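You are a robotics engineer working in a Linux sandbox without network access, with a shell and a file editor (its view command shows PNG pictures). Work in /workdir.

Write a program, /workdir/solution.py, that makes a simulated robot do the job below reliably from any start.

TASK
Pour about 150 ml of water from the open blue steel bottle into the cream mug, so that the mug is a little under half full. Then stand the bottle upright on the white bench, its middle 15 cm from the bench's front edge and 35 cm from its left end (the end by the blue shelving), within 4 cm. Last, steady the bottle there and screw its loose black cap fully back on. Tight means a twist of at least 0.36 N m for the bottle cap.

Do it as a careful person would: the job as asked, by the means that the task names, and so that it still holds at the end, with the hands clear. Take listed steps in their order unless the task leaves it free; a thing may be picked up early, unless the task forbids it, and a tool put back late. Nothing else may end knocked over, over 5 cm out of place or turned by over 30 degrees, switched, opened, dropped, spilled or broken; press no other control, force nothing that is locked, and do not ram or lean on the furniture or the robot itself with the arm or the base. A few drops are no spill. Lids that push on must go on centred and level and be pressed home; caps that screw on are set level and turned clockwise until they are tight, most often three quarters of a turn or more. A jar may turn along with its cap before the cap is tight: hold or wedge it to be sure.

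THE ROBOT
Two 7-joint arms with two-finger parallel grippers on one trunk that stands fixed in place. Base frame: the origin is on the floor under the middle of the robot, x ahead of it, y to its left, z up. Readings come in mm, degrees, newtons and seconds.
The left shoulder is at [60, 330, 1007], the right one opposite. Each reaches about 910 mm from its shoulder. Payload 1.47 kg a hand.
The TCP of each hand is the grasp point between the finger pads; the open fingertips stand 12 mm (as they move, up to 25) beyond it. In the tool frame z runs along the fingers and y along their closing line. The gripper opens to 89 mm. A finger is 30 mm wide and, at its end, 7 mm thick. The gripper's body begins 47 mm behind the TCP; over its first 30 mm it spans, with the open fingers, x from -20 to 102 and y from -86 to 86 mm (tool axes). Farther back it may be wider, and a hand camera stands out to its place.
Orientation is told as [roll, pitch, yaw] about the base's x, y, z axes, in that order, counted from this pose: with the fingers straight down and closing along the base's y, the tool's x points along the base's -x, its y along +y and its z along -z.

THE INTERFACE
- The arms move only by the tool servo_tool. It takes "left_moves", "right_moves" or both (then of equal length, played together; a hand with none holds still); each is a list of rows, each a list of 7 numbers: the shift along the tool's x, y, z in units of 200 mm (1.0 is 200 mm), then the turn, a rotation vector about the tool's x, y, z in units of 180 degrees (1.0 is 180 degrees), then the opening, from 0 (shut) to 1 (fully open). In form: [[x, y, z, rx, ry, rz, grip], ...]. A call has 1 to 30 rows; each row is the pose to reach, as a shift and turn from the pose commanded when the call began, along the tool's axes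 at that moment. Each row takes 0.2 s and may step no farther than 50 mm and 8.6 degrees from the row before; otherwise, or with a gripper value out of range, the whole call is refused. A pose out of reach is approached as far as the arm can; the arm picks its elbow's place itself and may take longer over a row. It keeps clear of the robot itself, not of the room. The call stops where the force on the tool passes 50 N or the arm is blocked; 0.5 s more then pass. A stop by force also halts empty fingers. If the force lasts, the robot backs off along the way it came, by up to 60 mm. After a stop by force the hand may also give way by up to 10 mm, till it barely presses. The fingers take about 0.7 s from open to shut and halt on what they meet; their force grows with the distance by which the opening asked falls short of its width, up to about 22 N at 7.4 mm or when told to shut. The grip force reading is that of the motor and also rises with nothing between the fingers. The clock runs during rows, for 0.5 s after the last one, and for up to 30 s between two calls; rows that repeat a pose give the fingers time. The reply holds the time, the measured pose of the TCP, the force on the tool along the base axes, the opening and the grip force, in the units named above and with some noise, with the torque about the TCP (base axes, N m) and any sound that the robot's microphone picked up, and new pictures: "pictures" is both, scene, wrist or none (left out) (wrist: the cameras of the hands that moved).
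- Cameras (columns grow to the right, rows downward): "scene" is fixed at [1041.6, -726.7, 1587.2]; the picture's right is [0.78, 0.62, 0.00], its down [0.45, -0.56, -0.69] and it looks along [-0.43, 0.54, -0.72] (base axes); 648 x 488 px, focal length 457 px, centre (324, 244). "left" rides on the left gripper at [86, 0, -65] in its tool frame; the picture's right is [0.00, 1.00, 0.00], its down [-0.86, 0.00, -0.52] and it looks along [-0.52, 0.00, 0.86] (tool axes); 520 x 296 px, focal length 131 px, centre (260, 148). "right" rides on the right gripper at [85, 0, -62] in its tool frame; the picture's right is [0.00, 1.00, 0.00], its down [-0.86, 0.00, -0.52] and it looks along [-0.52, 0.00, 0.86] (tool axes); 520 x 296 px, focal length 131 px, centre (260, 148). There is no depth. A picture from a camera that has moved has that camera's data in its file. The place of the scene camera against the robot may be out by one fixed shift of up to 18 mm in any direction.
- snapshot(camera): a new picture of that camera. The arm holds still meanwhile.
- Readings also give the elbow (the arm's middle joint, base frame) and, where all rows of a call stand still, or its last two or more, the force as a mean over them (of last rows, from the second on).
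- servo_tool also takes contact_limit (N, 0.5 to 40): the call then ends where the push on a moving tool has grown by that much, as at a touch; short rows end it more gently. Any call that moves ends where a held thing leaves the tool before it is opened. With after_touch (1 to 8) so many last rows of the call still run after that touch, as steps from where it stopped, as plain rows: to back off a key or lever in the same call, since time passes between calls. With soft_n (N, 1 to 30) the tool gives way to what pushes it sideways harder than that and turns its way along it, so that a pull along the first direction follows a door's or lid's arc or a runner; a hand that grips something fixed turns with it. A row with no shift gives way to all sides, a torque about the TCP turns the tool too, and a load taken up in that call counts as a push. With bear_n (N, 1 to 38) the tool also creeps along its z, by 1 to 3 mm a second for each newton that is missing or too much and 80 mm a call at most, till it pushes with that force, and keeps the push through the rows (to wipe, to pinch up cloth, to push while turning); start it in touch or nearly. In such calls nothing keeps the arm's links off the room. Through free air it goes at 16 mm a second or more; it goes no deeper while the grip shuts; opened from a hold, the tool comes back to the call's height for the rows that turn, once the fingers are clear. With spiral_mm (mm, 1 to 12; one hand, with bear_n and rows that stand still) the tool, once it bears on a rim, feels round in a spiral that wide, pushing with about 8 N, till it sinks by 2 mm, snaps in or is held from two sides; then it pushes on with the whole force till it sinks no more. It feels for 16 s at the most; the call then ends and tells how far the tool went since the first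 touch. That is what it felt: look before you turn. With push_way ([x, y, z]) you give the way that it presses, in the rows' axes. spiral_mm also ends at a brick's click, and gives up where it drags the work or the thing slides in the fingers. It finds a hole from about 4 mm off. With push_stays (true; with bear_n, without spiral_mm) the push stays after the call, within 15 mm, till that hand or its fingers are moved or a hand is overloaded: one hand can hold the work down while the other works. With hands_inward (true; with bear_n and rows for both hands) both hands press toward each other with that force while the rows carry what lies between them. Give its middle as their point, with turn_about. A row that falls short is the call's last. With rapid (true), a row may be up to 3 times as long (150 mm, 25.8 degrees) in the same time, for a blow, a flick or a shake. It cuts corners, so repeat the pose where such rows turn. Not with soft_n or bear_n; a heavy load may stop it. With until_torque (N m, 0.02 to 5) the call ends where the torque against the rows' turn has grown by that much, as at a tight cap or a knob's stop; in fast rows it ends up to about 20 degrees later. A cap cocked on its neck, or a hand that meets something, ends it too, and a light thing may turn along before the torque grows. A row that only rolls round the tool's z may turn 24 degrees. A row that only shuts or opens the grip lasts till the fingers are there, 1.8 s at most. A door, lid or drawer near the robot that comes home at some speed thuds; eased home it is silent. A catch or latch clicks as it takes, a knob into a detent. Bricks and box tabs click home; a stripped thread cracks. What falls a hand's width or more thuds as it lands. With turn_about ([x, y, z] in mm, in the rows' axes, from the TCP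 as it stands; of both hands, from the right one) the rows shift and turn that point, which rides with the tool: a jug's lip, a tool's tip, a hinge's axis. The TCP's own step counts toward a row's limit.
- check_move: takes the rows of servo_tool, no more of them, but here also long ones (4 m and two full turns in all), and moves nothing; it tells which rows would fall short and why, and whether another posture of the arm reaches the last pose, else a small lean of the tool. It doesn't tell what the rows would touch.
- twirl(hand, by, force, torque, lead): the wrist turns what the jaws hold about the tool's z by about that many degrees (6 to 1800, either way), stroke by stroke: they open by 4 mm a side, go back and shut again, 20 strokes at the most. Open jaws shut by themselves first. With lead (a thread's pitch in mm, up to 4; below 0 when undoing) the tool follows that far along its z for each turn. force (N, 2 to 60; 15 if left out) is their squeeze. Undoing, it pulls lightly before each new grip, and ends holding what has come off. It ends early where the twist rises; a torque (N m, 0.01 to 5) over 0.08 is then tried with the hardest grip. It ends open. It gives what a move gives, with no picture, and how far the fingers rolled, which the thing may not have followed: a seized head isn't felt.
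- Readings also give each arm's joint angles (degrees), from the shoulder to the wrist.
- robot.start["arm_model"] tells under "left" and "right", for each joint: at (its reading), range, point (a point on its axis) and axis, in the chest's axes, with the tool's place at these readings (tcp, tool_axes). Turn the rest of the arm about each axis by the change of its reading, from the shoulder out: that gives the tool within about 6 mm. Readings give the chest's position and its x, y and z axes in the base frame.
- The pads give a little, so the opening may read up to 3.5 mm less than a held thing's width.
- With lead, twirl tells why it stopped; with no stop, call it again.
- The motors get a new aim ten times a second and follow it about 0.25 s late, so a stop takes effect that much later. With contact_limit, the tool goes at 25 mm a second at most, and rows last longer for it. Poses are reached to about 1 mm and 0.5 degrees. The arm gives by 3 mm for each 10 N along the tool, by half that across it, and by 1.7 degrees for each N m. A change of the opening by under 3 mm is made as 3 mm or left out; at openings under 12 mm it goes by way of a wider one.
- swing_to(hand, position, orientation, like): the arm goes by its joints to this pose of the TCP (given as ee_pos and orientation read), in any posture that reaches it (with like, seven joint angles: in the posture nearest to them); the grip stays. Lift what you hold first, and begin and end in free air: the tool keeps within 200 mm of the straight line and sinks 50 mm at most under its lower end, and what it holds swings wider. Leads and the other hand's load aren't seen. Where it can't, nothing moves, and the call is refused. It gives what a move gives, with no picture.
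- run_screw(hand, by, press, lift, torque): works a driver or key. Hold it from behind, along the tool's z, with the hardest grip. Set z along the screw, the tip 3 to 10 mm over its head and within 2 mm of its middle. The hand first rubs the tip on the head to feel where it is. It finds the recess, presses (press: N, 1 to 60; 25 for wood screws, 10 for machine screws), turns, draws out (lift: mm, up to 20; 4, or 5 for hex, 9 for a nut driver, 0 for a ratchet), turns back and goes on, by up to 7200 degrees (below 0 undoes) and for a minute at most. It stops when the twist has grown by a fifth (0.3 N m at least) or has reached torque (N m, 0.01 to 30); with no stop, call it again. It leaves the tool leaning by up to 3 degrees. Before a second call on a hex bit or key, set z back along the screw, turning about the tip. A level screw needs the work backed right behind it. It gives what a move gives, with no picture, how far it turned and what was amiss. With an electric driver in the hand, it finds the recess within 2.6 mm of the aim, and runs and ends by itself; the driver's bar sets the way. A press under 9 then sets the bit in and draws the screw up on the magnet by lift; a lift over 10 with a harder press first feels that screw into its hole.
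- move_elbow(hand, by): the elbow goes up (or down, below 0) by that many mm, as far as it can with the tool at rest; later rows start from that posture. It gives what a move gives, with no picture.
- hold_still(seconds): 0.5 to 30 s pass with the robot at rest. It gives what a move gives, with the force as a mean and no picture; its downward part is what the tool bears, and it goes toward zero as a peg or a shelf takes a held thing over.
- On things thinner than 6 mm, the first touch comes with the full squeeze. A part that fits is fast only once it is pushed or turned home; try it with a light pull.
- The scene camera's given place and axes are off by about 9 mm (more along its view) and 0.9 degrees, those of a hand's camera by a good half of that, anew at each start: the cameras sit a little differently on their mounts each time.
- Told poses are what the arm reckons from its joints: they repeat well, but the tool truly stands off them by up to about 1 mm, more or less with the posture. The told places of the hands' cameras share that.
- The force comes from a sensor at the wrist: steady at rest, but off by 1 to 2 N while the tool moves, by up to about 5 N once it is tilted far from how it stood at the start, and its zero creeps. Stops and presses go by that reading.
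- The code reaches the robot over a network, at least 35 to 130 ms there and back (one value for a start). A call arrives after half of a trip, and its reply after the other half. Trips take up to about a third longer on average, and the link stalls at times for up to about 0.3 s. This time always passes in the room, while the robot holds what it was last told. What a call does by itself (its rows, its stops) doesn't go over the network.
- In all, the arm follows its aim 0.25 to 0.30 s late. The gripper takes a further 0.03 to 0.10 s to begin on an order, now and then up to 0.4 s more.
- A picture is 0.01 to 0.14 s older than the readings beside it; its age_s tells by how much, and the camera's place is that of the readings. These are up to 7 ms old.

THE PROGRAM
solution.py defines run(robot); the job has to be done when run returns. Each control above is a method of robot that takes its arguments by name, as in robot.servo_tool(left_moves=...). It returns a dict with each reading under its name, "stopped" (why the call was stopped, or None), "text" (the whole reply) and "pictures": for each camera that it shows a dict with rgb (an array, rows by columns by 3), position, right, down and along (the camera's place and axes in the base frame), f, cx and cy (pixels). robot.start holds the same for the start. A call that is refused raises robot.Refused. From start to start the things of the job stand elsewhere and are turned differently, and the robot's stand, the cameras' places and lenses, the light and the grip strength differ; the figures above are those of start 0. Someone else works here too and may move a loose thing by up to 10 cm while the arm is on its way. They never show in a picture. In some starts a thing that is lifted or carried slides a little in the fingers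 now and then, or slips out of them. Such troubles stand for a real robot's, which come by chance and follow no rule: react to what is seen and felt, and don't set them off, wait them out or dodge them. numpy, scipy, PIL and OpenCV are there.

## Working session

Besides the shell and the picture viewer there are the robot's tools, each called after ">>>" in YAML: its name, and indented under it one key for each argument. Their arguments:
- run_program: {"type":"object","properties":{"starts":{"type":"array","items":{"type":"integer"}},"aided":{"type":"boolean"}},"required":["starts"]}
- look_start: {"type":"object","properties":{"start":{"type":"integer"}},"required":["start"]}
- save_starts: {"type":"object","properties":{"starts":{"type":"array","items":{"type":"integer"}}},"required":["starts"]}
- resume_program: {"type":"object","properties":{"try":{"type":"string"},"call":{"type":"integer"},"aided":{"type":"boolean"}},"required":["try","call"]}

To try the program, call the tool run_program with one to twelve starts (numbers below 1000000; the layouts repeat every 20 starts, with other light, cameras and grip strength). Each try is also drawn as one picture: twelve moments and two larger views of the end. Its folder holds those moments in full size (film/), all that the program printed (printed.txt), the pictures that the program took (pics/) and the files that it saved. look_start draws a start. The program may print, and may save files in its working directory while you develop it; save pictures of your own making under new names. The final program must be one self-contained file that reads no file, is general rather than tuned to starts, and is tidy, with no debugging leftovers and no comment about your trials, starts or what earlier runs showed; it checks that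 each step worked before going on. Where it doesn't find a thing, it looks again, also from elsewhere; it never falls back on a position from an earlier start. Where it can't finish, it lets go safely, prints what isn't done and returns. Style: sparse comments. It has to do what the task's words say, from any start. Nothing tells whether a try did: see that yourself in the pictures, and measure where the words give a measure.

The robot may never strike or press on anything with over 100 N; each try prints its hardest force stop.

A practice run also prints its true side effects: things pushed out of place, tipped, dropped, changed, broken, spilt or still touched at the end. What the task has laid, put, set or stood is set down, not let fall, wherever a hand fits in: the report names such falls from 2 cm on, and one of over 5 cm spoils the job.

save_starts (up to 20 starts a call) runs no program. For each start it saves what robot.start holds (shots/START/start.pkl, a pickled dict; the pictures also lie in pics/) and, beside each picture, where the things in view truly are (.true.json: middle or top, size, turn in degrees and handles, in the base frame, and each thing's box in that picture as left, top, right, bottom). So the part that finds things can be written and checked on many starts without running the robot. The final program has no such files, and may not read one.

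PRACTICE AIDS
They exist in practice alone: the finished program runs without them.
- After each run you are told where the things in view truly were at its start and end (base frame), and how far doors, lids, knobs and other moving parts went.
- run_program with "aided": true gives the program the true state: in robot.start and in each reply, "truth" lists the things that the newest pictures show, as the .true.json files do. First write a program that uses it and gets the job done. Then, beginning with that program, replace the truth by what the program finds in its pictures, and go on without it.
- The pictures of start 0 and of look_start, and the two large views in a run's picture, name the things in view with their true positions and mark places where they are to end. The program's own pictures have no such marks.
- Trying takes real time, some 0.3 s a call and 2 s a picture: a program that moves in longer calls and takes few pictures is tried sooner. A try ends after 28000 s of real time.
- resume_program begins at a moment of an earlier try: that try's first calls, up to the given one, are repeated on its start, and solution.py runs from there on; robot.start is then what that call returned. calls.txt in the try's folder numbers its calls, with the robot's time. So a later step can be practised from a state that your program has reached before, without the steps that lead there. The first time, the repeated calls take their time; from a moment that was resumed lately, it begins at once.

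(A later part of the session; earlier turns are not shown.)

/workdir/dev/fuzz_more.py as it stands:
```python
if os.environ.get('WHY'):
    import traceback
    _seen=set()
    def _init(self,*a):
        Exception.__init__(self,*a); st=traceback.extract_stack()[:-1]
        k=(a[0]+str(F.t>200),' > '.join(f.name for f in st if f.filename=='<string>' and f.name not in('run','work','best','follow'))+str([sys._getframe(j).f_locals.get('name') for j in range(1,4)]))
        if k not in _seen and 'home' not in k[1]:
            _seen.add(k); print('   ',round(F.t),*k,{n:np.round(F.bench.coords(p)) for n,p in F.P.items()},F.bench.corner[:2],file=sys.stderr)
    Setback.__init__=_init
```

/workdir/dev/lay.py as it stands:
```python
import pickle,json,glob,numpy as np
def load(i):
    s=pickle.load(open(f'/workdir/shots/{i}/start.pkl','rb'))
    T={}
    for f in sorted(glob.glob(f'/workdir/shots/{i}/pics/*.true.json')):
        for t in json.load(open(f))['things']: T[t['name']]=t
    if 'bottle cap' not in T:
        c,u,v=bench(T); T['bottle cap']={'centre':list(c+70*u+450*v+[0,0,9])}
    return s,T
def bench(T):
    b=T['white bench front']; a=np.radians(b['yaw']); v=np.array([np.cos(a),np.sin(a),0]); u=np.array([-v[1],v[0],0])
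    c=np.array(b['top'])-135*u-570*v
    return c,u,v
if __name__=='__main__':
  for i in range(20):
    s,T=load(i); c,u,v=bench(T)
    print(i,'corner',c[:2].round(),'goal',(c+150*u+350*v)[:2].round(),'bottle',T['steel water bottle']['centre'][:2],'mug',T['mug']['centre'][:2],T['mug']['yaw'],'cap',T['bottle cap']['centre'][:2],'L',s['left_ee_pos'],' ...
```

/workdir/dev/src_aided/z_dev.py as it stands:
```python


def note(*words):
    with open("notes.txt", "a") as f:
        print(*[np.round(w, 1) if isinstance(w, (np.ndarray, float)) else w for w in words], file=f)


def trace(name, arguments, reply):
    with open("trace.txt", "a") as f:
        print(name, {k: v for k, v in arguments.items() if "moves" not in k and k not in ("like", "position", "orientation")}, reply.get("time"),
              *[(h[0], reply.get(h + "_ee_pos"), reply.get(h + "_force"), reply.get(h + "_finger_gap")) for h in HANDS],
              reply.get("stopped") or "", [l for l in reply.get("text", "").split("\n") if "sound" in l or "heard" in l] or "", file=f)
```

```bash
cd /workdir/src; sed -n 351,700p f_job.py; cat z_dev.py
```

```text
    # ---- the bottle

    def grip_bottle(self, arm, plan, hold):
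        """Come up to the bottle in steps, looking at each, and shut the fingers. Returns the empty hand's load."""
        arm.grip(1.0)
        self.go(arm, plan)
        self.sight.watch()
        steps = [(above, plan["back"]) for above in (150, 75, 0) if BENCH_Z - hold.foot[0] + above < plan["top"]]
        loads = []
        for above, back in steps + [(0, back) for back in (STAND_OFF, 55, 28, 0) if back < plan["back"]]:
            self.sight.follow("bottle", self.sight.look(arm.hand), 20 if back > 30 else 6)
            p, R = hold.upright(self.places["bottle"], plan["grasp"])
            arm.ease(p + above * UP - back * R[:, 2], R)
            if not above:
                loads.append(arm.weigh())
        arm.grip(0.0)
        if not arm.feels(BOTTLE_R):
            raise Setback("the fingers missed the bottle")
        return np.mean(loads)

    def take_bottle(self):
        self.empty_hands()
        place = self.free_place("bottle", self.spot)

        def plan_of(ways):
            routes = ways.to_bottle(POUR_HOLD)
            return ways.to_stand(routes if self.filled else ways.to_mug(routes, POUR_HOLD), POUR_HOLD, place).choice()

        arm, plan = self.choose_arm(plan_of)
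        note("take", arm.hand, plan.cost, plan["grasp"], plan["posture"])
        tare = self.grip_bottle(arm, plan, POUR_HOLD)
        arm.holds, self.hold = "bottle", POUR_HOLD
        del self.places["bottle"]
        loads = []
        for step in (12, 8, 8):
            arm.move(arm.p + step * UP, mm=10)
            loads.append(arm.weigh())
        self.weight = np.mean(loads) - tare
        note("weight", self.weight, loads, tare)
        self.check_hold(arm)
        if np.ptp(loads) > 0.8 or self.weight < 0.7 * Water.EMPTY_N:
            raise Setback("the bottle slid in the fingers")
        return arm

    def check_hold(self, arm):
        """See how the bottle sits in the fingers; returns the view past it."""
        view = self.sight.look(arm.hand)
        fit = held_bottle(view)
        note("   held", fit.grip_foot, fit.lean, round(100 * fit.score), round(100 * fit.support), fit.found, arm.gap)
        if fit.found:
            self.hold = Hold(fit.grip_foot)
        if not (fit.found and arm.feels(BOTTLE_R)):
            raise Setback("the bottle is not where the fingers took it")
        if np.linalg.norm(self.hold.foot - POUR_HOLD.foot) > 15 or fit.lean > 7:
            raise Setback("the bottle slid in the fingers")
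        return view.behind(SHAPES["bottle"].balls(fit.foot, fit.frame))

    def carry_bottle(self, arm, plan, name, careful=True):
        """Along a planned carry, with a look at the hold and at the other things after each stretch."""
        arm.move(*plan.pose(name + " lift"), mm=20, deg=4)
        rows = arm.line(*plan.pose(name), 20, 4)
        count = math.ceil(len(rows) / 12) if careful else 1
        for i in range(count):
            arm.move(*rows[(i + 1) * len(rows) // count - 1], mm=20, deg=4)
            if careful:
                self.check_hold(arm)
                self.sight.watch()

    def fill_mug(self, arm):
        ways = self.ways(arm)
        place = self.free_place("bottle", self.spot)
        plan = ways.to_stand(ways.to_mug(arm.routes(), self.hold), self.hold, place).choice()
        note("to mug", plan.cost, plan["side"], plan["yaw"], plan.pose("beside")[0])
        self.carry_bottle(arm, plan, "beside")
        pour = Pour(arm, plan, self.weight, self.poured)
        pour.aim(self.hold, self.places["mug"])
        arm.move(*pour.pose(0), mm=20, deg=4)

        def locate():
            view = self.check_hold(arm)
            self.sight.follow("mug", view, 14)
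            return self.hold, self.places["mug"], view

        try:
            pour.measure_out(locate)
            self.filled = True
        finally:
            with contextlib.suppress(Setback):
                pour.tip_to(0)
            self.weight -= (pour.water.poured - self.poured) * Water.N_PER_ML
            self.poured = pour.water.poured
            self.filled |= self.poured > POUR_ML - 15
            note("poured", self.poured, "fill", pour.water.mean(pour.water.fill), "rate", pour.water.mean(pour.water.rate), self.link.last["time"])
        if pour.tilt > 5:
            raise Setback("the bottle did not come back upright")
        self.check_hold(arm)

    def stand_bottle(self, arm, place, careful=True):
        plan = self.ways(arm).to_stand(arm.routes(), self.hold, place).choice()
        note("to stand", plan.cost, plan["stand"], plan.pose("over")[0])
        self.carry_bottle(arm, plan, "over", careful)
        arm.ease(*self.hold.upright(place + 20 * UP, plan["stand"]))
        self.set_bottle_down(arm)

    def set_bottle_down(self, arm):
        """Straight down till the bench bears it; one that has slipped down already stays where it is."""
        start, foot = arm.p, arm.p + arm.R @ self.hold.foot
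        if arm.feels(BOTTLE_R) and not arm.touch(start - max(foot[2] - BENCH_Z + 15, 15) * UP, 3):
            arm.move(start)
            raise Setback("the bottle did not meet the bench")
        note("down", arm.p + arm.R @ self.hold.foot, arm.link.last["time"])
        self.places["bottle"] = at_height(foot, BENCH_Z)
        self.let_go(arm)
        view = self.sight.look(arm.hand)
        arm.rise()
        self.sight.follow("bottle", view, 25)

    def put_bottle_down(self, arm):
        """At the nearest free place, or right where it is if it can't be carried."""
        foot = arm.p + arm.R @ self.hold.foot
        if arm.feels(BOTTLE_R) and foot[2] > BENCH_Z + 10:
            with contextlib.suppress(Setback):
                self.stand_bottle(arm, self.free_place("bottle", foot), careful=False)
        if arm.holds:
            self.set_bottle_down(arm)

    def settle_bottle(self):
        """Pour, if that is still to do, and stand the bottle as near to its spot as leaves room round the cap."""
        if self.filled and "bottle" in self.places and not self.crowds_cap(self.places["bottle"]):
            if self.standing or self.crowds_cap(self.spot):
                return
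        arm = self.holding("bottle") or self.take_bottle()
        if not self.filled:
            self.fill_mug(arm)
        self.stand_bottle(arm, self.free_place("bottle", self.spot))

    # ---- the cap

    def take_cap(self, arm, plan):
        """Down in steps, looking at each. A cap that lies upside down is turned over and put down again."""
        note("cap", arm.hand, plan.cost, plan["posture"], plan["dip"])
        arm.grip(CAP_OPENING)
        self.go(arm, plan)
        self.sight.watch()
        arm.move(*plan.pose("above"))
        R, self.cap_dip = plan.pose("cap")[1], plan["dip"]
        for above, within in ((105, 20), (40, 12), (0, 5)):
            view = self.sight.look(arm.hand)
            self.sight.follow("cap", view, within)
            arm.ease(at_cap(self.places["cap"], R) + above * UP, R)
        self.grip_cap(arm)
        place = self.places.pop("cap")
        arm.move(arm.p + 30 * UP, mm=15)
        if self.cap_dip == 90:
            self.cap_foot = held_cap(self.sight.look(arm.hand), CAP_GRIP_Z * UP, (1.5, 0.3, 0.3))
        for name in ("over", "above"):
            self.check_cap(arm)
            arm.move(*plan.pose(name))
        if self.cap_dip == 90 and upside_down(view, place):
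            self.put_cap_down(self.hand_over(arm))
            raise Moved("the cap lay upside down")

    def grip_cap(self, arm):
        arm.grip(0.0)
        arm.holds = "cap"
        self.check_cap(arm)

    def check_cap(self, arm):
        if not arm.feels(CAP_R):
            arm.holds = None
            raise Setback("the cap is not in the fingers")

    def hand_over(self, arm):
        """The other hand takes the cap from its far side, fingers crosswise; returns that hand."""
        taker, offer = self.other(arm), self.ways(arm).to_offer().choice()
        arm.move(*offer.pose("offer"))
        middle = arm.p + arm.R @ (self.cap_foot - CAP_H / 2 * UP)
        plan = self.ways(taker).to_offered(middle, arm.R @ FINGERS_DOWN).choice()
        note("meeting", offer.cost, offer["roll"], offer["swivel"], offer["dip"], plan.cost, plan["roll"], self.cap_foot)
        taker.grip(CAP_OPENING)
        self.go(taker, plan)
        taker.ease(*plan.pose("meeting"))
        self.grip_cap(taker)
        arm.holds = None
        arm.grip(CAP_OPENING)
        arm.move(*offer.pose("back"), mm=15)
        return taker

    def put_cap_down(self, arm):
        self.park(self.other(arm))
        places = [self.free_place("cap", self.spot + share * (arm.shoulder - self.spot)) for share in (0.1, 0.4, 0.7)]
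        plan = self.ways(arm).to_cap(places, [self.cap_dip]).choice()
        for name in ("above", "over"):
            arm.move(*plan.pose(name))
        arm.ease(plan.pose("cap")[0] + 20 * UP)
        self.check_cap(arm)
        arm.touch(arm.p - 30 * UP, 3)
        self.places["cap"] = places[int(plan["which"])]
        self.let_go(arm)
        for name in ("over", "above"):
            arm.move(*plan.pose(name))
        arm.rise()

    def shift_cap(self):
        arm, plan = self.choose_arm(lambda ways: ways.to_cap([self.places["cap"]], (90, 120, 65)).choice())
        self.take_cap(arm, plan)
        self.put_cap_down(arm)

    def fetch_cap(self):
        """To beside the neck; if the hand that is to screw it on can't get at it, it is shifted first."""
        def plan_of(ways):
            plan = ways.to_neck(ways.to_cap([self.places["cap"]])).choice()
            plan.cost += self.ways(ways.other, alone=True).to_steady(plan["waiting"], plan.q[0]).choice().cost
            return plan

        if "cap" not in self.places:
            raise Setback("the cap was not found")
        try:
            arm, plan = self.choose_arm(plan_of)
        except NoWay:
            self.shift_cap()
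            arm, plan = self.choose_arm(plan_of)
        self.take_cap(arm, plan)
        arm.move(*plan.pose("look"), mm=20, deg=5)
        self.check_cap(arm)
        return arm, plan

    def seat_cap(self, arm, plan, spiral):
        """Set the cap level on the neck, feeling for it if it lands on the rim; tells whether it went on."""
        arm.move(*plan.pose("look"))
        self.check_cap(arm)
        view, R = self.sight.look(arm.hand), arm.R
        self.cap_foot = held_cap(view, self.cap_foot, (0.3, 0.3, 3))
        cap = np.c_[arm.p + (self.cap_foot + ring(11, -9, 8)) @ R.T, np.full(8, 16.0)]
        rim = find_neck(view.behind(cap), self.places["bottle"]) - R @ self.cap_foot
        for height in (15, 4, 4):
            arm.ease(rim + height * UP, R)
        for rows, feel in ((12, {}), (3, {"spiral_mm": spiral})):
            reply = arm.servo([(arm.p, arm.R)] * rows, bear_n=6, **feel)
            note("pressed", feel, (arm.p - rim) @ R, arm.reading("force"), reply["stopped"], arm.link.last["time"])
            if rim[2] - arm.p[2] > 6.5:
                return True
        arm.move(arm.p + 20 * UP, mm=10)
        return False

    def tighten_cap(self, arm):
        """Tight means the torque is reached after the cap has run down its thread."""
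        rolled, top = 0.0, arm.p[2]
        for _ in range(3):
            reply = self.link.call("twirl", hand=arm.hand, by=720, force=20, torque=TWIST, lead=4)
            rolled += abs(reply["fingers rolled"])
            note("twirl", top - arm.p[2], reply["stopped"], reply["fingers rolled"], arm.gap, reply.get("sound"), arm.link.last["time"])
            if reply["stopped"]:
                break
        arm.holds, arm.opening = None, arm.gap / FULL_GAP
        return "torque" in (reply["stopped"] or "") and rolled > 150

    def unscrew_cap(self, arm):
        self.link.call("twirl", hand=arm.hand, by=-540, force=20, lead=-4)
        self.grip_cap(arm)

    def lift_cap(self, arm):
        """Up from the neck; a cap that the thread holds is left there."""
        if arm.touch(arm.p + 20 * UP, 12):
            self.let_go(arm)
        arm.rise()

    def screw_cap(self):
        arm, plan = self.fetch_cap()
        steady = self.other(arm)
        way_in = self.ways(steady, alone=True).to_steady(arm.reading("joint angles"), plan.q[0]).choice()
        note("steady", way_in.cost, way_in["grasp"], way_in["back"], way_in["top"], way_in["posture"], plan["yaw"], arm.reading("joint angles") - plan["waiting"])
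        self.grip_bottle(steady, way_in, STEADY_HOLD)
        if not self.standing:
            raise Moved("the bottle has moved")
        if not any(self.seat_cap(arm, plan, spiral) for spiral in (5, 6, 8)):
            raise Setback("the cap does not go onto the neck")
        self.capped = self.tighten_cap(arm)
        if not self.capped:
            self.unscrew_cap(arm)
            raise Setback("the cap did not run down its thread")
        arm.move(arm.p + 30 * UP, mm=12)
        arm.rise()
        self.park(arm)
        self.let_go(steady)
        view = self.sight.look(steady.hand)
        self.withdraw(steady)
        self.sight.follow("bottle", view, 25)

    # ---- the whole

    def empty_hands(self):
        """Set down what is held, and bring both hands up clear of the bench."""
        for arm in sorted(self.arms, key=lambda arm: -arm.p[2]):
            if arm.holds == "bottle":
                self.put_bottle_down(arm)
            elif not arm.feels(CAP_R):
                arm.holds = None
            elif arm.holds == "cap" and arm.low:
                self.lift_cap(arm)
            self.withdraw(arm)
            if self.other(arm).low and not self.other(arm).holds:
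                self.park(arm)
        if self.holding("cap"):
            self.put_cap_down(self.holding("cap"))

    def work(self):
        """Do what is left of the job, from whatever state it is in."""
        if not (self.oriented and self.holding("bottle")):
            self.empty_hands()
        if not self.oriented:
            self.survey()
        self.settle_bottle()
        if not self.standing and self.crowds_cap(self.spot):
            self.shift_cap()
            self.settle_bottle()
        if self.standing and not self.capped:
            self.screw_cap()
        if not self.standing:
            raise Moved("the bottle is off its spot")

    def undone(self):
        steps = {f"pouring {POUR_ML:.0f} ml ({self.poured:.0f} ml are in the mug)": self.poured > POUR_ML - 25,
                 "standing the bottle on its spot": self.standing, "screwing the cap on": self.capped}
        return [step for step, done in steps.items() if not done]


def run(robot):
    job, setbacks = Job(robot), []
    while len(setbacks) < 16 and all(setbacks.count(words) < 6 for words in setbacks):
        try:
            job.work()
            break
        except Setback as setback:
            print(f"Setback: {setback}.")
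            setbacks.append(str(setback))
            note("SETBACK", setback, job.link.last["time"])
            job.oriented &= isinstance(setback, Moved)
    for _ in range(2):
        with contextlib.suppress(Setback):
            job.empty_hands()
    undone = job.undone()
    print("Not done: " + "; ".join(undone) + "." if undone else f"Done: about {job.poured:.0f} ml poured.")
    note("END", job)


# ---------------------------------------------------------------- development only
import pickle, sys
LOG = {"truth": {}}


def note(*words):
    if words[0] == "END":
        return peek(words[1])
    with open("pour.txt" if str(words[0]).startswith("POUR") else "notes.txt", "a") as f:
        print(*[np.round(w, 2) if isinstance(w, (np.ndarray, float)) else w for w in words], file=f)


def traced(call):
    def wrapper(self, name, **arguments):
        reply = call(self, name, **arguments)
        for t in reply.get("truth", []):
            LOG["truth"][t["name"]] = t
        with open("trace.txt", "a") as f:
            print(name, {k: v for k, v in arguments.items() if "moves" not in k and k not in ("like", "position", "orientation")}, reply.get("time"),
                  *[(h[0], reply.get(h + "_ee_pos"), reply.get(h + "_force"), reply.get(h + "_finger_gap")) for h in HANDS],
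                  reply.get("stopped") or "", [l for l in reply.get("text", "").split("\n") if "sound" in l or "heard" in l] or "", file=f)
        if name == "snapshot":
            sight = sys._getframe(1).f_locals.get("self")
            entry = dict(tag=sys._getframe(2).f_code.co_name, pictures=reply["pictures"], truth=reply.get("truth", []), known=dict(LOG["truth"]),
                         mounts={k: c.mount.copy() for k, c in sight.cameras.items()}, places=dict(sight.places),
                         state={k: v for k, v in self.last.items() if k not in ("pictures", "truth", "text")})
            with open("log.pkl", "ab") as f:
                pickle.dump(entry, f)
        return reply
    return wrapper


Link.call = traced(Link.call)


def peek(job):
    if not PEEK or "mug" not in job.places:
        return
    mug = job.places["mug"]
    def plan_of(ways):
        routes = ways.arm.routes().branch(yaw=range(0, 360, 30))
        R = tool_axes(routes["yaw"], 90)
        p = mug + 225 * UP + 115 * R[..., 0] - R @ (86, 0, -65)
        routes.mark("peek", p, R)
        routes = routes.enter(at_height(p, HOVER_Z), R, ways.room(), OPEN_HAND)
        return routes.move("peek", *routes.pose("peek"), ways.room(), OPEN_HAND, 4).choice()
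    with contextlib.suppress(Setback):
        arm, plan = job.choose_arm(plan_of)
        job.go(arm, plan)
        arm.move(*plan.pose("peek"))
        job.sight.look(arm.hand)
        arm.move(*plan.pose("entry"))


PEEK = True
```

```bash
cd /workdir/runs; ls | tail -15; cd 029_start5033; ls; cat printed.txt; cat notes.txt | grep -v swung | cut -c1-260; grep -n "refus\|short" trace.txt | head
```

```text
028_start3009
028_start3011
028_start3016
029_start5020
029_start5021
029_start5022
029_start5023
029_start5024
029_start5025
029_start5026
029_start5027
029_start5029
029_start5031
029_start5033
029_start5036
calls.txt
film
film.png
log.pkl
notes.txt
pics
pour.txt
printed.txt
solution.py
trace.txt
Setback: swing_to was refused: it found no way there; nothing moved.
Setback: the right arm fell short.
Setback: the right arm fell short.
Done: about 149 ml poured.
tour left 5
tour right 5
fingers [ 0.36 -0.43  1.56] 54 [ 1.61  0.07  0.25  0.34  0.57 -0.28]
fingers [0.02 0.25 0.54] 50 [-1.17  1.53 -1.18  0.12 -0.28  0.02]
bench [450.52 500.25 760.  ] 0.05 93 [0.27 0.23 0.03]
   find bottle 12 [ 634.63 -191.5   760.04] 71 86 1074 True
   find mug 12 [ 491.04 -178.02  761.07] 65 62 1115 True
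   find cap 12 [520.38  49.31 760.11] 95 100 1109 True
   find mug 1 [ 524.94 -184.69  760.  ] 33 20 20 False
   find cap 1 [515.94  46.16 760.02] 79 100 100 True
   costs [('left', 1.61), ('right', 3.29)]
take left 1.61 -87.23 [ -19.54   45.65   61.8    89.02   70.82   41.85 -119.23]
   find mug 1 [ 490.63 -181.21  760.01] 67 54 100 True
   find cap 1 [520.49  49.25 760.02] 38 100 100 True
   find bottle 1 [ 633.53 -190.67  759.79] 59 87 63 True
   find bottle 1 [ 633.66 -190.61  759.55] 63 82 84 True
   find bottle 1 [ 633.86 -191.11  759.35] 72 91 96 True
   find bottle 1 [ 634.19 -191.2   759.87] 79 96 100 True
   find bottle 1 [ 634.08 -190.92  759.86] 75 88 95 True
   find bottle 1 [ 633.8  -190.43  760.07] 68 77 82 True
weight 4.78 [4.75, 4.9, 4.69] 0.0
   held [-118.06    0.      1.93] 0.49 62 79 True 73.6
to mug 1.17 -1.0 -132.36 [ 390.01  -83.26 1008.06]
   held [-117.9    -0.      2.69] 0.69 63 75 True 73.6
   find mug 1 [ 495.03 -182.77  760.  ] 29 31 91 True
   find cap 1 [508.51  58.27 760.  ] 26 5 45 False
   held [-117.72    0.      2.66] 0.98 63 63 True 73.6
   find mug 1 [ 490.56 -180.91  760.01] 61 56 100 True
   find cap 1 [520.38  42.31 760.  ] 19 0 0 False
   held [-117.69    0.      2.83] 0.47 58 64 True 73.6
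   find mug 1 [ 491.03 -177.34  760.08] 48 60 49 True
   water 0 None 0.05180929 4.182313
   held [-117.5     0.      1.89] 0.16 52 57 True 73.6
   find mug 1 [ 491.26 -176.59  760.01] 61 58 48 True
   water 0 None 0.024871133 3.67353
   held [-117.79    0.      2.31] 0.26 57 64 True 73.6
   find mug 1 [ 491.13 -176.77  760.16] 60 70 51 True
   water 29 [35.62 36.46 36.67 36.92 37.43] 0.8734287 3.9647202
   held [-117.39    0.      2.56] 0.45 58 62 True 73.6
   find mug 1 [ 491.48 -177.39  760.09] 60 68 50 True
   water 29 [35.73 36.39 36.5  36.67 37.16] 0.83003557 4.004288
   gauged 121.87 [118.78 118.09] 74.99
   held [-117.52    0.      1.93] 0.22 53 56 True 73.6
   find mug 1 [ 491.2  -176.81  760.08] 61 63 48 True
   water 23 [36.65 36.91 37.03 37.11 38.63] 0.9357932 3.780884
   held [-117.48    0.      2.58] 0.28 56 61 True 73.1
   find mug 1 [ 490.89 -176.92  760.19] 60 69 51 True
   water 29 [42.9  43.72 44.05 44.21 44.45] 0.8691946 3.9126556
   held [-117.66    0.      2.77] 0.46 59 63 True 73.1
   find mug 1 [ 491.14 -177.19  760.1 ] 57 66 50 True
   water 29 [43.1  43.68 43.93 44.17 44.73] 0.8080526 4.05729
   gauged 148.71 [148.83 148.32] 82.82
poured 148.71 fill 341.79 rate 3.75 194.2
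   held [-117.6    -0.      2.75] 0.89 61 69 True 73.1
to stand 0.08 -93.37 [601.01 153.13 912.6 ]
   held [-117.94    0.      0.59] 0.35 63 78 True 73.1
   find mug 1 [ 490.42 -180.98  760.01] 57 50 100 True
   find cap 1 [459.44  44.97 760.  ] 58 25 80 False
   held [-117.99    0.      1.02] 0.37 61 70 True 73.1
   find mug 1 [ 490.45 -180.91  760.01] 57 51 100 True
   find cap 1 [520.38  49.3  760.02] 79 100 100 True
down [600.44 150.28 760.71] 205.7
   find bottle 1 [601.24 149.62 759.92] 79 100 100 True
   costs [('left', 0.93)]
cap left 0.93 [-21.72 -20.7   43.12 109.37  14.01  86.17 -61.46] 90.0
   find mug 1 [ 490.4  -180.95  760.01] 57 50 100 True
   find cap 1 [520.35  49.31 760.02] 77 100 100 True
   find cap 1 [520.59  49.1  759.99] 80 100 100 True
   find cap 1 [520.64  49.32 760.01] 80 100 100 True
   find cap 1 [520.45  49.52 760.09] 75 100 100 True
   held cap [-0.07  0.08 26.44] 79
   inside -1.8234828 -1.5823513 -1.5453053
steady 0.61 -3.45 240.0 970.0 [  56.38   31.85   31.87  112.44 -102.29  100.84  138.75] 140.0 [  8.81  -1.98 -10.49   0.02   2.93  -0.27  -2.22]
SETBACK swing_to was refused: it found no way there; nothing moved 249.0
tour left 5
tour right 5
bench [451.12 500.43 760.  ] 0.02 92 [0.26 0.22 0.03]
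   find bottle 12 [600.69 150.7  759.37] 76 84 1010 True
   find mug 12 [ 492.52 -178.8   761.38] 65 55 1119 True
   find cap 12 [510.18 244.19 759.89] 83 100 868 True
   find mug 1 [ 534.47 -178.78  760.  ] 20 0 7 False
   find cap 1 [507.61 246.84 760.01] 58 97 100 True
   costs [('left', 0.89)]
cap left 0.77 [-42.54 -35.21  37.13 118.72  20.37  90.6   69.43] 90.0
   find mug 1 [ 490.29 -180.89  760.01] 56 52 100 True
   find cap 1 [507.58 246.84 760.01] 57 97 100 True
   find cap 1 [510.89 244.77 760.01] 80 100 100 True
   find cap 1 [510.3  245.16 760.03] 70 93 100 True
   find cap 1 [510.25 245.09 760.09] 42 88 100 True
   held cap [ 0.8  -0.18 26.65] 87
   inside -1.2216612 -1.2063394 -2.0691993
steady 0.62 -3.36 240.0 1100.0 [ 54.92  16.99  32.46 110.52 -97.64  94.82 124.62] -160.0 [ 2.67 -1.51 -3.62 -0.26  1.69 -0.34 -1.21]
   find mug 1 [ 490.37 -181.09  760.01] 57 49 100 True
   find bottle 1 [602.66 151.1  759.92] 61 91 89 True
SETBACK the right arm fell short 354.5
tour left 5
tour right 5
bench [450.96 500.51 760.  ] 0.03 92 [0.26 0.21 0.03]
   find bottle 12 [600.61 150.9  759.04] 77 85 1006 True
   find mug 12 [ 491.77 -178.44  761.21] 66 57 1117 True
   find cap 12 [511.37 244.88 759.85] 80 100 872 True
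   find mug 1 [ 525.38 -185.02  760.  ] 19 3 23 False
   find cap 1 [509.03 247.62 760.01] 58 97 100 True
   costs [('left', 0.86)]
cap left 0.76 [-43.01 -35.2   37.4  118.6   20.5   90.62  89.22] 90.0
   find mug 1 [ 490.42 -181.06  760.01] 56 49 100 True
   find cap 1 [508.96 247.63 760.01] 57 95 100 True
   find cap 1 [512.52 245.41 760.01] 80 100 100 True
   find cap 1 [511.88 245.65 760.05] 75 95 100 True
   find cap 1 [511.61 245.54 760.07] 56 84 100 True
   held cap [1.000e-01 1.000e-02 2.648e+01] 83
   inside -1.0168481 -0.94395137 -1.8115301
steady 0.62 -3.34 240.0 1100.0 [ 49.93  18.06  38.35 110.56 -99.    96.51 124.42] -140.0 [ 0.64  0.17 -0.56 -0.35 -0.21  0.32  0.07]
   find mug 1 [ 490.35 -181.06  760.01] 58 48 100 True
   find bottle 1 [602.94 151.25 759.91] 65 96 89 True
SETBACK the right arm fell short 467.7
tour left 5
tour right 5
bench [450.56 500.75 760.  ] 0.03 92 [0.25 0.23 0.03]
   find bottle 12 [600.35 150.7  759.19] 76 85 1008 True
   find mug 12 [ 491.54 -178.02  761.18] 65 60 1114 True
   find cap 12 [511.96 244.35 759.86] 82 100 872 True
   find mug 1 [ 525.95 -184.84  760.  ] 15 4 24 False
   find cap 1 [509.92 247.01 760.01] 57 98 100 True
   costs [('left', 1.13)]
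cap left 0.97 [-43.02 -35.11  37.48 118.53  20.49  90.59  89.31] 90.0
   find mug 1 [ 490.41 -180.78  760.01] 57 50 100 True
   find cap 1 [509.84 246.98 760.01] 56 95 100 True
   find cap 1 [513.3  244.87 760.01] 80 100 100 True
   find cap 1 [512.86 244.86 760.05] 74 94 100 True
   find cap 1 [512.37 245.03 760.04] 57 83 100 True
   held cap [-0.4  -0.09 26.48] 86
   inside -1.0454693 -0.9638096 -1.8674974
steady 0.81 11.66 240.0 1100.0 [  18.48  -11.54   55.12  134.69 -101.84   62.23  133.39] -140.0 [ 0.28 -0.32 -0.52  0.    0.2  -0.37  0.03]
   find mug 1 [ 490.24 -180.88  760.01] 56 49 100 True
   find bottle 1 [602.15 151.71 759.93] 59 91 88 True
   find bottle 1 [602.32 151.69 759.86] 66 88 96 True
   find bottle 1 [602.93 151.75 759.7 ] 71 93 100 True
   find bottle 1 [603.99 151.75 759.65] 72 98 100 True
   find bottle 1 [600.84 150.58 759.56] 80 97 100 True
   find bottle 1 [600.35 149.99 759.55] 76 90 91 True
   find bottle 1 [599.87 150.04 759.53] 71 72 76 True
   held cap [-0.43 -0.08 26.5 ] 72
   neck [-0.61  0.39 -0.08 -0.05  0.07] 67 100
pressed {} [-0.3   0.8  11.12] [-0.8  0.8  5.9] None 621.7
twirl 3.7 the twist at the wrist rose to the torque asked for 253.0 67.5 None 647.3
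   find bottle 1 [600.72 150.73 759.65] 67 83 100 True
   costs [('right', 0.28)]
```

```bash
cd /workdir/runs; for d in 029_*; do echo $d $(grep '^steady' $d/notes.txt | cut -c1-200); done; cat ../dev/fuzz.py
```

```text
029_start5020 steady 1.0 11.78 240.0 970.0 [ 22.96 29.57 54.05 127.23 -126.41 91.09 139.21] 200.0 [-5.72 -3.9 9.38 0.33 -5.86 -1.72 3.85]
029_start5021 steady 0.53 84.47 170.0 1100.0 [ 7.57 22.88 1.89 99.06 97.38 77.05 -122.86] -140.0 [ 4.96 -2.45 -7.92 -0.1 4.4 -0.99 -2.61]
029_start5022 steady 1.45 14.47 240.0 1100.0 [ 21.71 -2.1 54.44 129.3 -107.19 67.04 132.02] -100.0 [-5.67 -3.31 8.73 0.16 -4.97 -1.39 2.93]
029_start5023 steady 1.56 11.96 240.0 970.0 [ 64.79 19.33 8.32 125.12 -115.84 75.39 146.92] 200.0 [-6.15 -3.81 9.61 0.29 -5.54 -1.64 3.42]
029_start5024 steady 0.78 6.84 240.0 1100.0 [ 18.81 8.69 49.28 121.29 -113.21 70.86 129.25] -160.0 [-5.78 -0.09 9.19 0.51 -4.97 -0.43 2.11]
029_start5025 steady 0.71 9.85 240.0 970.0 [ 59.52 24.5 9.11 117.47 -118.04 73.43 144.76] -140.0 [-3.42 -1.72 6.41 0.32 -4.07 -0.88 1.87]
029_start5026 steady 0.7 9.01 240.0 970.0 [ 24.94 22.2 50.23 132.38 -120.68 88.86 143.4 ] 200.0 [-3.53 -0.55 4.68 -0.29 -1.82 0.02 1.44]
029_start5027 steady 1.35 12.16 240.0 970.0 [ 59.67 28.68 9.74 111.01 -119.47 71.79 142.75] -100.0 [-1.56 -0.42 3.17 -0.06 -2.13 -0.1 1.02]
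029_start5029 steady 0.79 86.77 170.0 1100.0 [ 60.84 49.74 -70.48 95.09 133.75 106.14 -108.91] -100.0 [ 1.06 -1.33 -2.87 0.08 2.75 0.67 -1.28]
029_start5031 steady 0.65 71.95 170.0 1100.0 [ 63.54 16.16 -47.81 114.36 120.32 68.37 -127.56] 200.0 [-5.82 -4.05 9.6 0.61 -5.86 -1.83 3.52]
029_start5033 steady 0.61 -3.45 240.0 970.0 [ 56.38 31.85 31.87 112.44 -102.29 100.84 138.75] 140.0 [ 8.81 -1.98 -10.49 0.02 2.93 -0.27 -2.22] steady 0.62 -3.36 240.0 1100.0 [ 54.92 16.99 32.46 110.52 -97.64 94.82 124.62] -160.0 [ 2.67 -1.51 -3.62 -0.26 1.69 -0.34 -1.21] steady 0.62 -3.34 240.0 1100.0 [ 49.93 18.06 38.35 110.56 -99. 96.51 124.42] -140.0 [ 0.64 0.17 -0.56 -0.35 -0.21 0.32 0.07] steady 0.81 11.66 240.0 1100.0 [ 18.48 -11.54 55.12 134.69 -101.84 62.23 133.39] -140.0 [ 0.28 -0.32 -0.52 0. 0.2 -0.37 0.03]
029_start5036 steady 0.57 -95.47 170.0 1100.0 [ 69.49 49.75 -70.46 94.98 133.76 106.1 -108.85] 160.0 [-3.74 8.04 -0.93 0.53 7.65 -3.55 -5.67]
"""kinematic stand-in with perfect sight: python3 fuzz.py mode seeds..."""
import sys,time,os,types,io
sys.path.insert(0,'/workdir/dev')
import lay
NOTES=[]
def note(*a): NOTES.append(a)
for f in ('a_geom','b_plan','c_arm','d_water','e_see','f_job'): exec(open(os.environ.get('SRC','/workdir/src')+f'/{f}.py').read())
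np.set_printoptions(precision=1,suppress=True,linewidth=200)
class Fake:
    class Refused(Exception): pass
    def __init__(s,i,mode,rng):
        st,T=lay.load(i); s.start={k:v for k,v in st.items() if k!='pictures'}; s.t=0; s.mode=mode; s.rng=rng
        c,u,v=lay.bench(T); s.bench=Bench(c,float(bearing(u)))
        s.P={'bottle':at_height(T['steel water bottle']['centre'],760),'cap':at_height(T['bottle cap']['centre'],760),
             'mug':at_height(np.array(T['mug']['centre'])-19*heading(T['mug']['yaw']),760)}
        s.k={h:Kinematics(st['arm_model'][h],np.array(st['chest position'])) for h in HANDS}
        s.q={h:np.array([st[h+'_joint angles']]) for h in HANDS}; s.gap={h:89 for h in HANDS}; s.held={}; s.V=s.V0=rng.uniform(250,450); s.worst=(99,''); s.arms=(999,); s.capped=False; s.log=[]; s.up=-1 if mode=='flip' else 1
    def move_thing(s,n,lo=50,hi=100):
        for _ in range(500):
            p=s.P[n]+s.rng.uniform(lo,hi)*heading(s.rng.uniform(0,360)); u,v=s.bench.coords(p)
            r={'bottle':38,'cap':23,'mug':55}
            if r[n]<u<250 and v>r[n] and all(apart(p,q)>r[n]+r[m]+10 for m,q in s.P.items() if m!=n): break
        s.P[n]=p; s.log.append((n,np.round(s.bench.coords(p)).tolist()))
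    def pose(s,h):
        p,R,_,_=s.k[h].forward(s.q[h]); return p[0],R[0]
    def check(s,h):
        p,R,L=s.k[h].links(s.q[h]); B=np.vstack([L[0][1:],carried(hand_balls(s.gap[h]),p[0],R[0])[8:]])
        o=HANDS[h=='left']; po,Ro,Lo=s.k[o].links(s.q[o]); O=np.vstack([Lo[0],carried(hand_balls(s.gap[o]),po[0],Ro[0])]); A=np.vstack([L[0],carried(hand_balls(s.gap[h]),p[0],R[0])])
        G=np.linalg.norm(A[:,None,:3]-O[:,:3],axis=2)-A[:,3:]-O[:,3]
        if G.min()<s.arms[0]: s.arms=(round(G.min()),h,*map(int,np.unravel_index(G.argmin(),G.shape)),round(s.t))
        for n,c in s.P.items():
            if any(v[0]==n for v in s.held.values()) or (n=='cap' and s.capped): continue
            for _,r,hh in posts_of(n,c):
                g=(np.hypot((np.hypot(*(B[:,:2]-c[:2]).T)-r).clip(0),(B[:,2]-760-hh).clip(0))-B[:,3]).min()
                if g<s.worst[0]: s.worst=(round(g),n,round(s.t))
    def reply(s,**kw):
        o=dict(time=s.t,stopped=None,pictures={})
        for h in HANDS:
            p,R=s.pose(h)
            o.update({h+'_ee_pos':p,h+'_orientation':to_rpy(R),h+'_finger_gap':s.gap[h],h+'_joint angles':s.q[h][0],h+'_mean force':[0,0,0],h+'_force':[0,0,0]})
            if h in s.held:
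                n,c=s.held[h]; s.P[n]=p+R@c
                if n=='bottle':
                    th=np.degrees(np.arccos(np.clip(R[2,0],-1,1)))
                    if th>20:
                        for _ in range(10): s.V-=(s.t-s.t0)/10*4*np.interp(s.V,Water.holds(th,Water.HEADS),Water.HEADS)
                    o[h+'_mean force']=[0,0,-1.53-s.V*.00981]
        s.t0=s.t; o.update(kw); return o
    def servo_tool(s,left_moves=None,right_moves=None,**kw):
        h='left' if left_moves else 'right'; rows=np.array(left_moves or right_moves); p0,R0=s.pose(h); stopped=None
        d=np.diff(np.vstack([np.zeros(7),rows]),axis=0)
        if np.linalg.norm(d[:,:3],axis=1).max()>0.25: raise s.Refused('step')
        Rs=rotvec(np.vstack([np.zeros(3),rows[:,3:6]])*np.pi); assert np.degrees(np.linalg.norm(logrot(Rs[1:]@Rs[:-1].swapaxes(1,2)),axis=1)).max()<8.6
        if 'bear_n' in kw: rows[:,2]+=15/200
        for r in rows:
            q,m=s.k[h].solve(s.q[h],(p0+R0@r[:3]*200)[None],(R0@rotvec(r[3:6]*np.pi))[None],4); s.q[h]=np.clip(q,s.k[h].low,s.k[h].high); s.t+=.2; s.check(h)
            p,R=s.pose(h)
            if h in s.held and 'contact_limit' in kw and (p+R@s.held[h][1])[2]<759.5: stopped='touch'; break
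        s.t+=.5; g=rows[-1,6]*89; p,R=s.pose(h)
        if g>50 and h in s.held:
            n=s.held.pop(h)[0]
            if n=='bottle' or s.P[n][2]<800: s.P[n]=at_height(s.P[n],760)
        for n,w,z in(('cap',45.6,20),('bottle',74.5,105)):
            if g<w and np.linalg.norm(s.P[n]+z*UP-p)<30 and h not in s.held and not(n=='cap' and (s.capped or abs(R[2,2])<0.5)): s.held[h]=(n,R.T@(s.P[n]-p))
        if g<45 and h not in s.held and abs(R[2,2])<0.5:
            for o in list(s.held):
                po,Ro=s.pose(o)
                if s.held[o][0]=='cap' and np.linalg.norm(po+35*Ro[:,2]-p)<8: s.held[h]=('cap',26.5*UP); s.up*=-1
        s.gap[h]=(45.6 if 'cap' in s.held[h][0] else 74.5) if h in s.held else g
        if s.mode=='drop' and not s.log and s.held.get(h,[0])[0]=='cap' and p[2]>1000:
            s.held.pop(h); s.P['cap']=at_height(s.P['cap'],760); s.move_thing('cap',0,200); s.up=s.rng.choice([-1,1]); s.log.append(int(s.up)); s.gap[h]=0; stopped='left the tool'
        return s.reply(stopped=stopped)
    def swing_to(s,hand,position,orientation,like):
        q0=s.q[hand]
        for f in np.arange(1,9)/8: s.q[hand]=q0+f*(np.array([like])-q0); s.check(hand)
        s.t+=2; return s.reply()
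    def hold_still(s,seconds): s.t+=seconds; return s.reply()
    def twirl(s,hand,**kw): s.held.pop(hand,None); s.gap[hand]=68; s.capped=True; return s.reply(stopped='torque',**{'fingers rolled':260})
NS=types.SimpleNamespace
def look(self,c):
    a=self.arms.get(c); v=NS(hand=c,tool=a and (a.p,a.R)); v.behind=lambda b:v; return v
def take_in(self,views,names): self.bench=F.bench; self.places={n:at_height(F.P[n],760) for n in names}; return []
def find(self,n,views,near=None): return NS(found=near is None or apart(F.P[n],near)<140,foot=F.P[n])
def watch(self):
    for n in ('mug','cap'):
        if n in self.places and apart(self.places[n],F.P[n])>20: self.places[n]=at_height(F.P[n],760); raise Moved(n+' moved')
Sight.look,Sight.take_in,Sight.find,Sight.watch=look,take_in,find,watch
def held_bottle(v): return NS(found=True,grip_foot=F.held[v.hand][1],lean=0,score=1,support=1,foot=F.P['bottle'],frame=np.eye(3))
def held_cap(v,foot,d): return foot
def upside_down(v,foot): return F.up<0
def find_neck(v,foot): return F.P['bottle']+BOTTLE_H*UP
def water_in_mug(v,m): return F.V0-F.V
plain_go=Job.go
def go(self,arm,plan):
    who=sys._getframe(1).f_code.co_name
    if not F.log and (F.mode,who) in (('cap','take_cap'),('cap0','grip_bottle'),('mug','grip_bottle'),('bottle','grip_bottle')): F.move_thing(F.mode.rstrip('0'))
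    if not F.log and F.mode=='late' and who=='grip_bottle' and self.holding('cap'): F.move_thing('bottle')
    plain_go(self,arm,plan)
Job.go=go
exec(open('/workdir/dev/fuzz_more.py').read())
if __name__=='__main__':
  for mode in sys.argv[1].split(','):
   for i in range(int(sys.argv[2]),int(sys.argv[3])):
    t=time.time(); F=Fake(i%20,mode,np.random.default_rng(i)); NOTES.clear(); out=io.StringIO()
    try:
        with contextlib.redirect_stdout(out): run(F)
    except Exception as e:
        import traceback; traceback.print_exc()
    L=out.getvalue().strip().split('\n'); ok=F.capped and apart(F.P['bottle'],F.bench.point(*SPOT))<32 and abs(F.V0-F.V-150)<10 and F.up>0
    S=[l[9:-1] for l in L[:-1]]
    print('ok ' if ok else 'BAD',mode,i,F.log,'ml %.0f'%(F.V0-F.V),'t %.0f'%F.t,'gap',F.worst,F.arms,'cpu %.0f'%(time.time()-t),{s:S.count(s) for s in S if 'moved' not in s or S.count(s)>1} or '',[round(float(n[2]),1) for n in NOTES if n[0] in('take','cap')],[(round(float(n[1]),1),round(float(n[2])),float(n[3]),float(n[4])-760,round(float(n[6]))) for n in NOTES if n[0]=='steady' and len(n)>6] ,flush=True)
```

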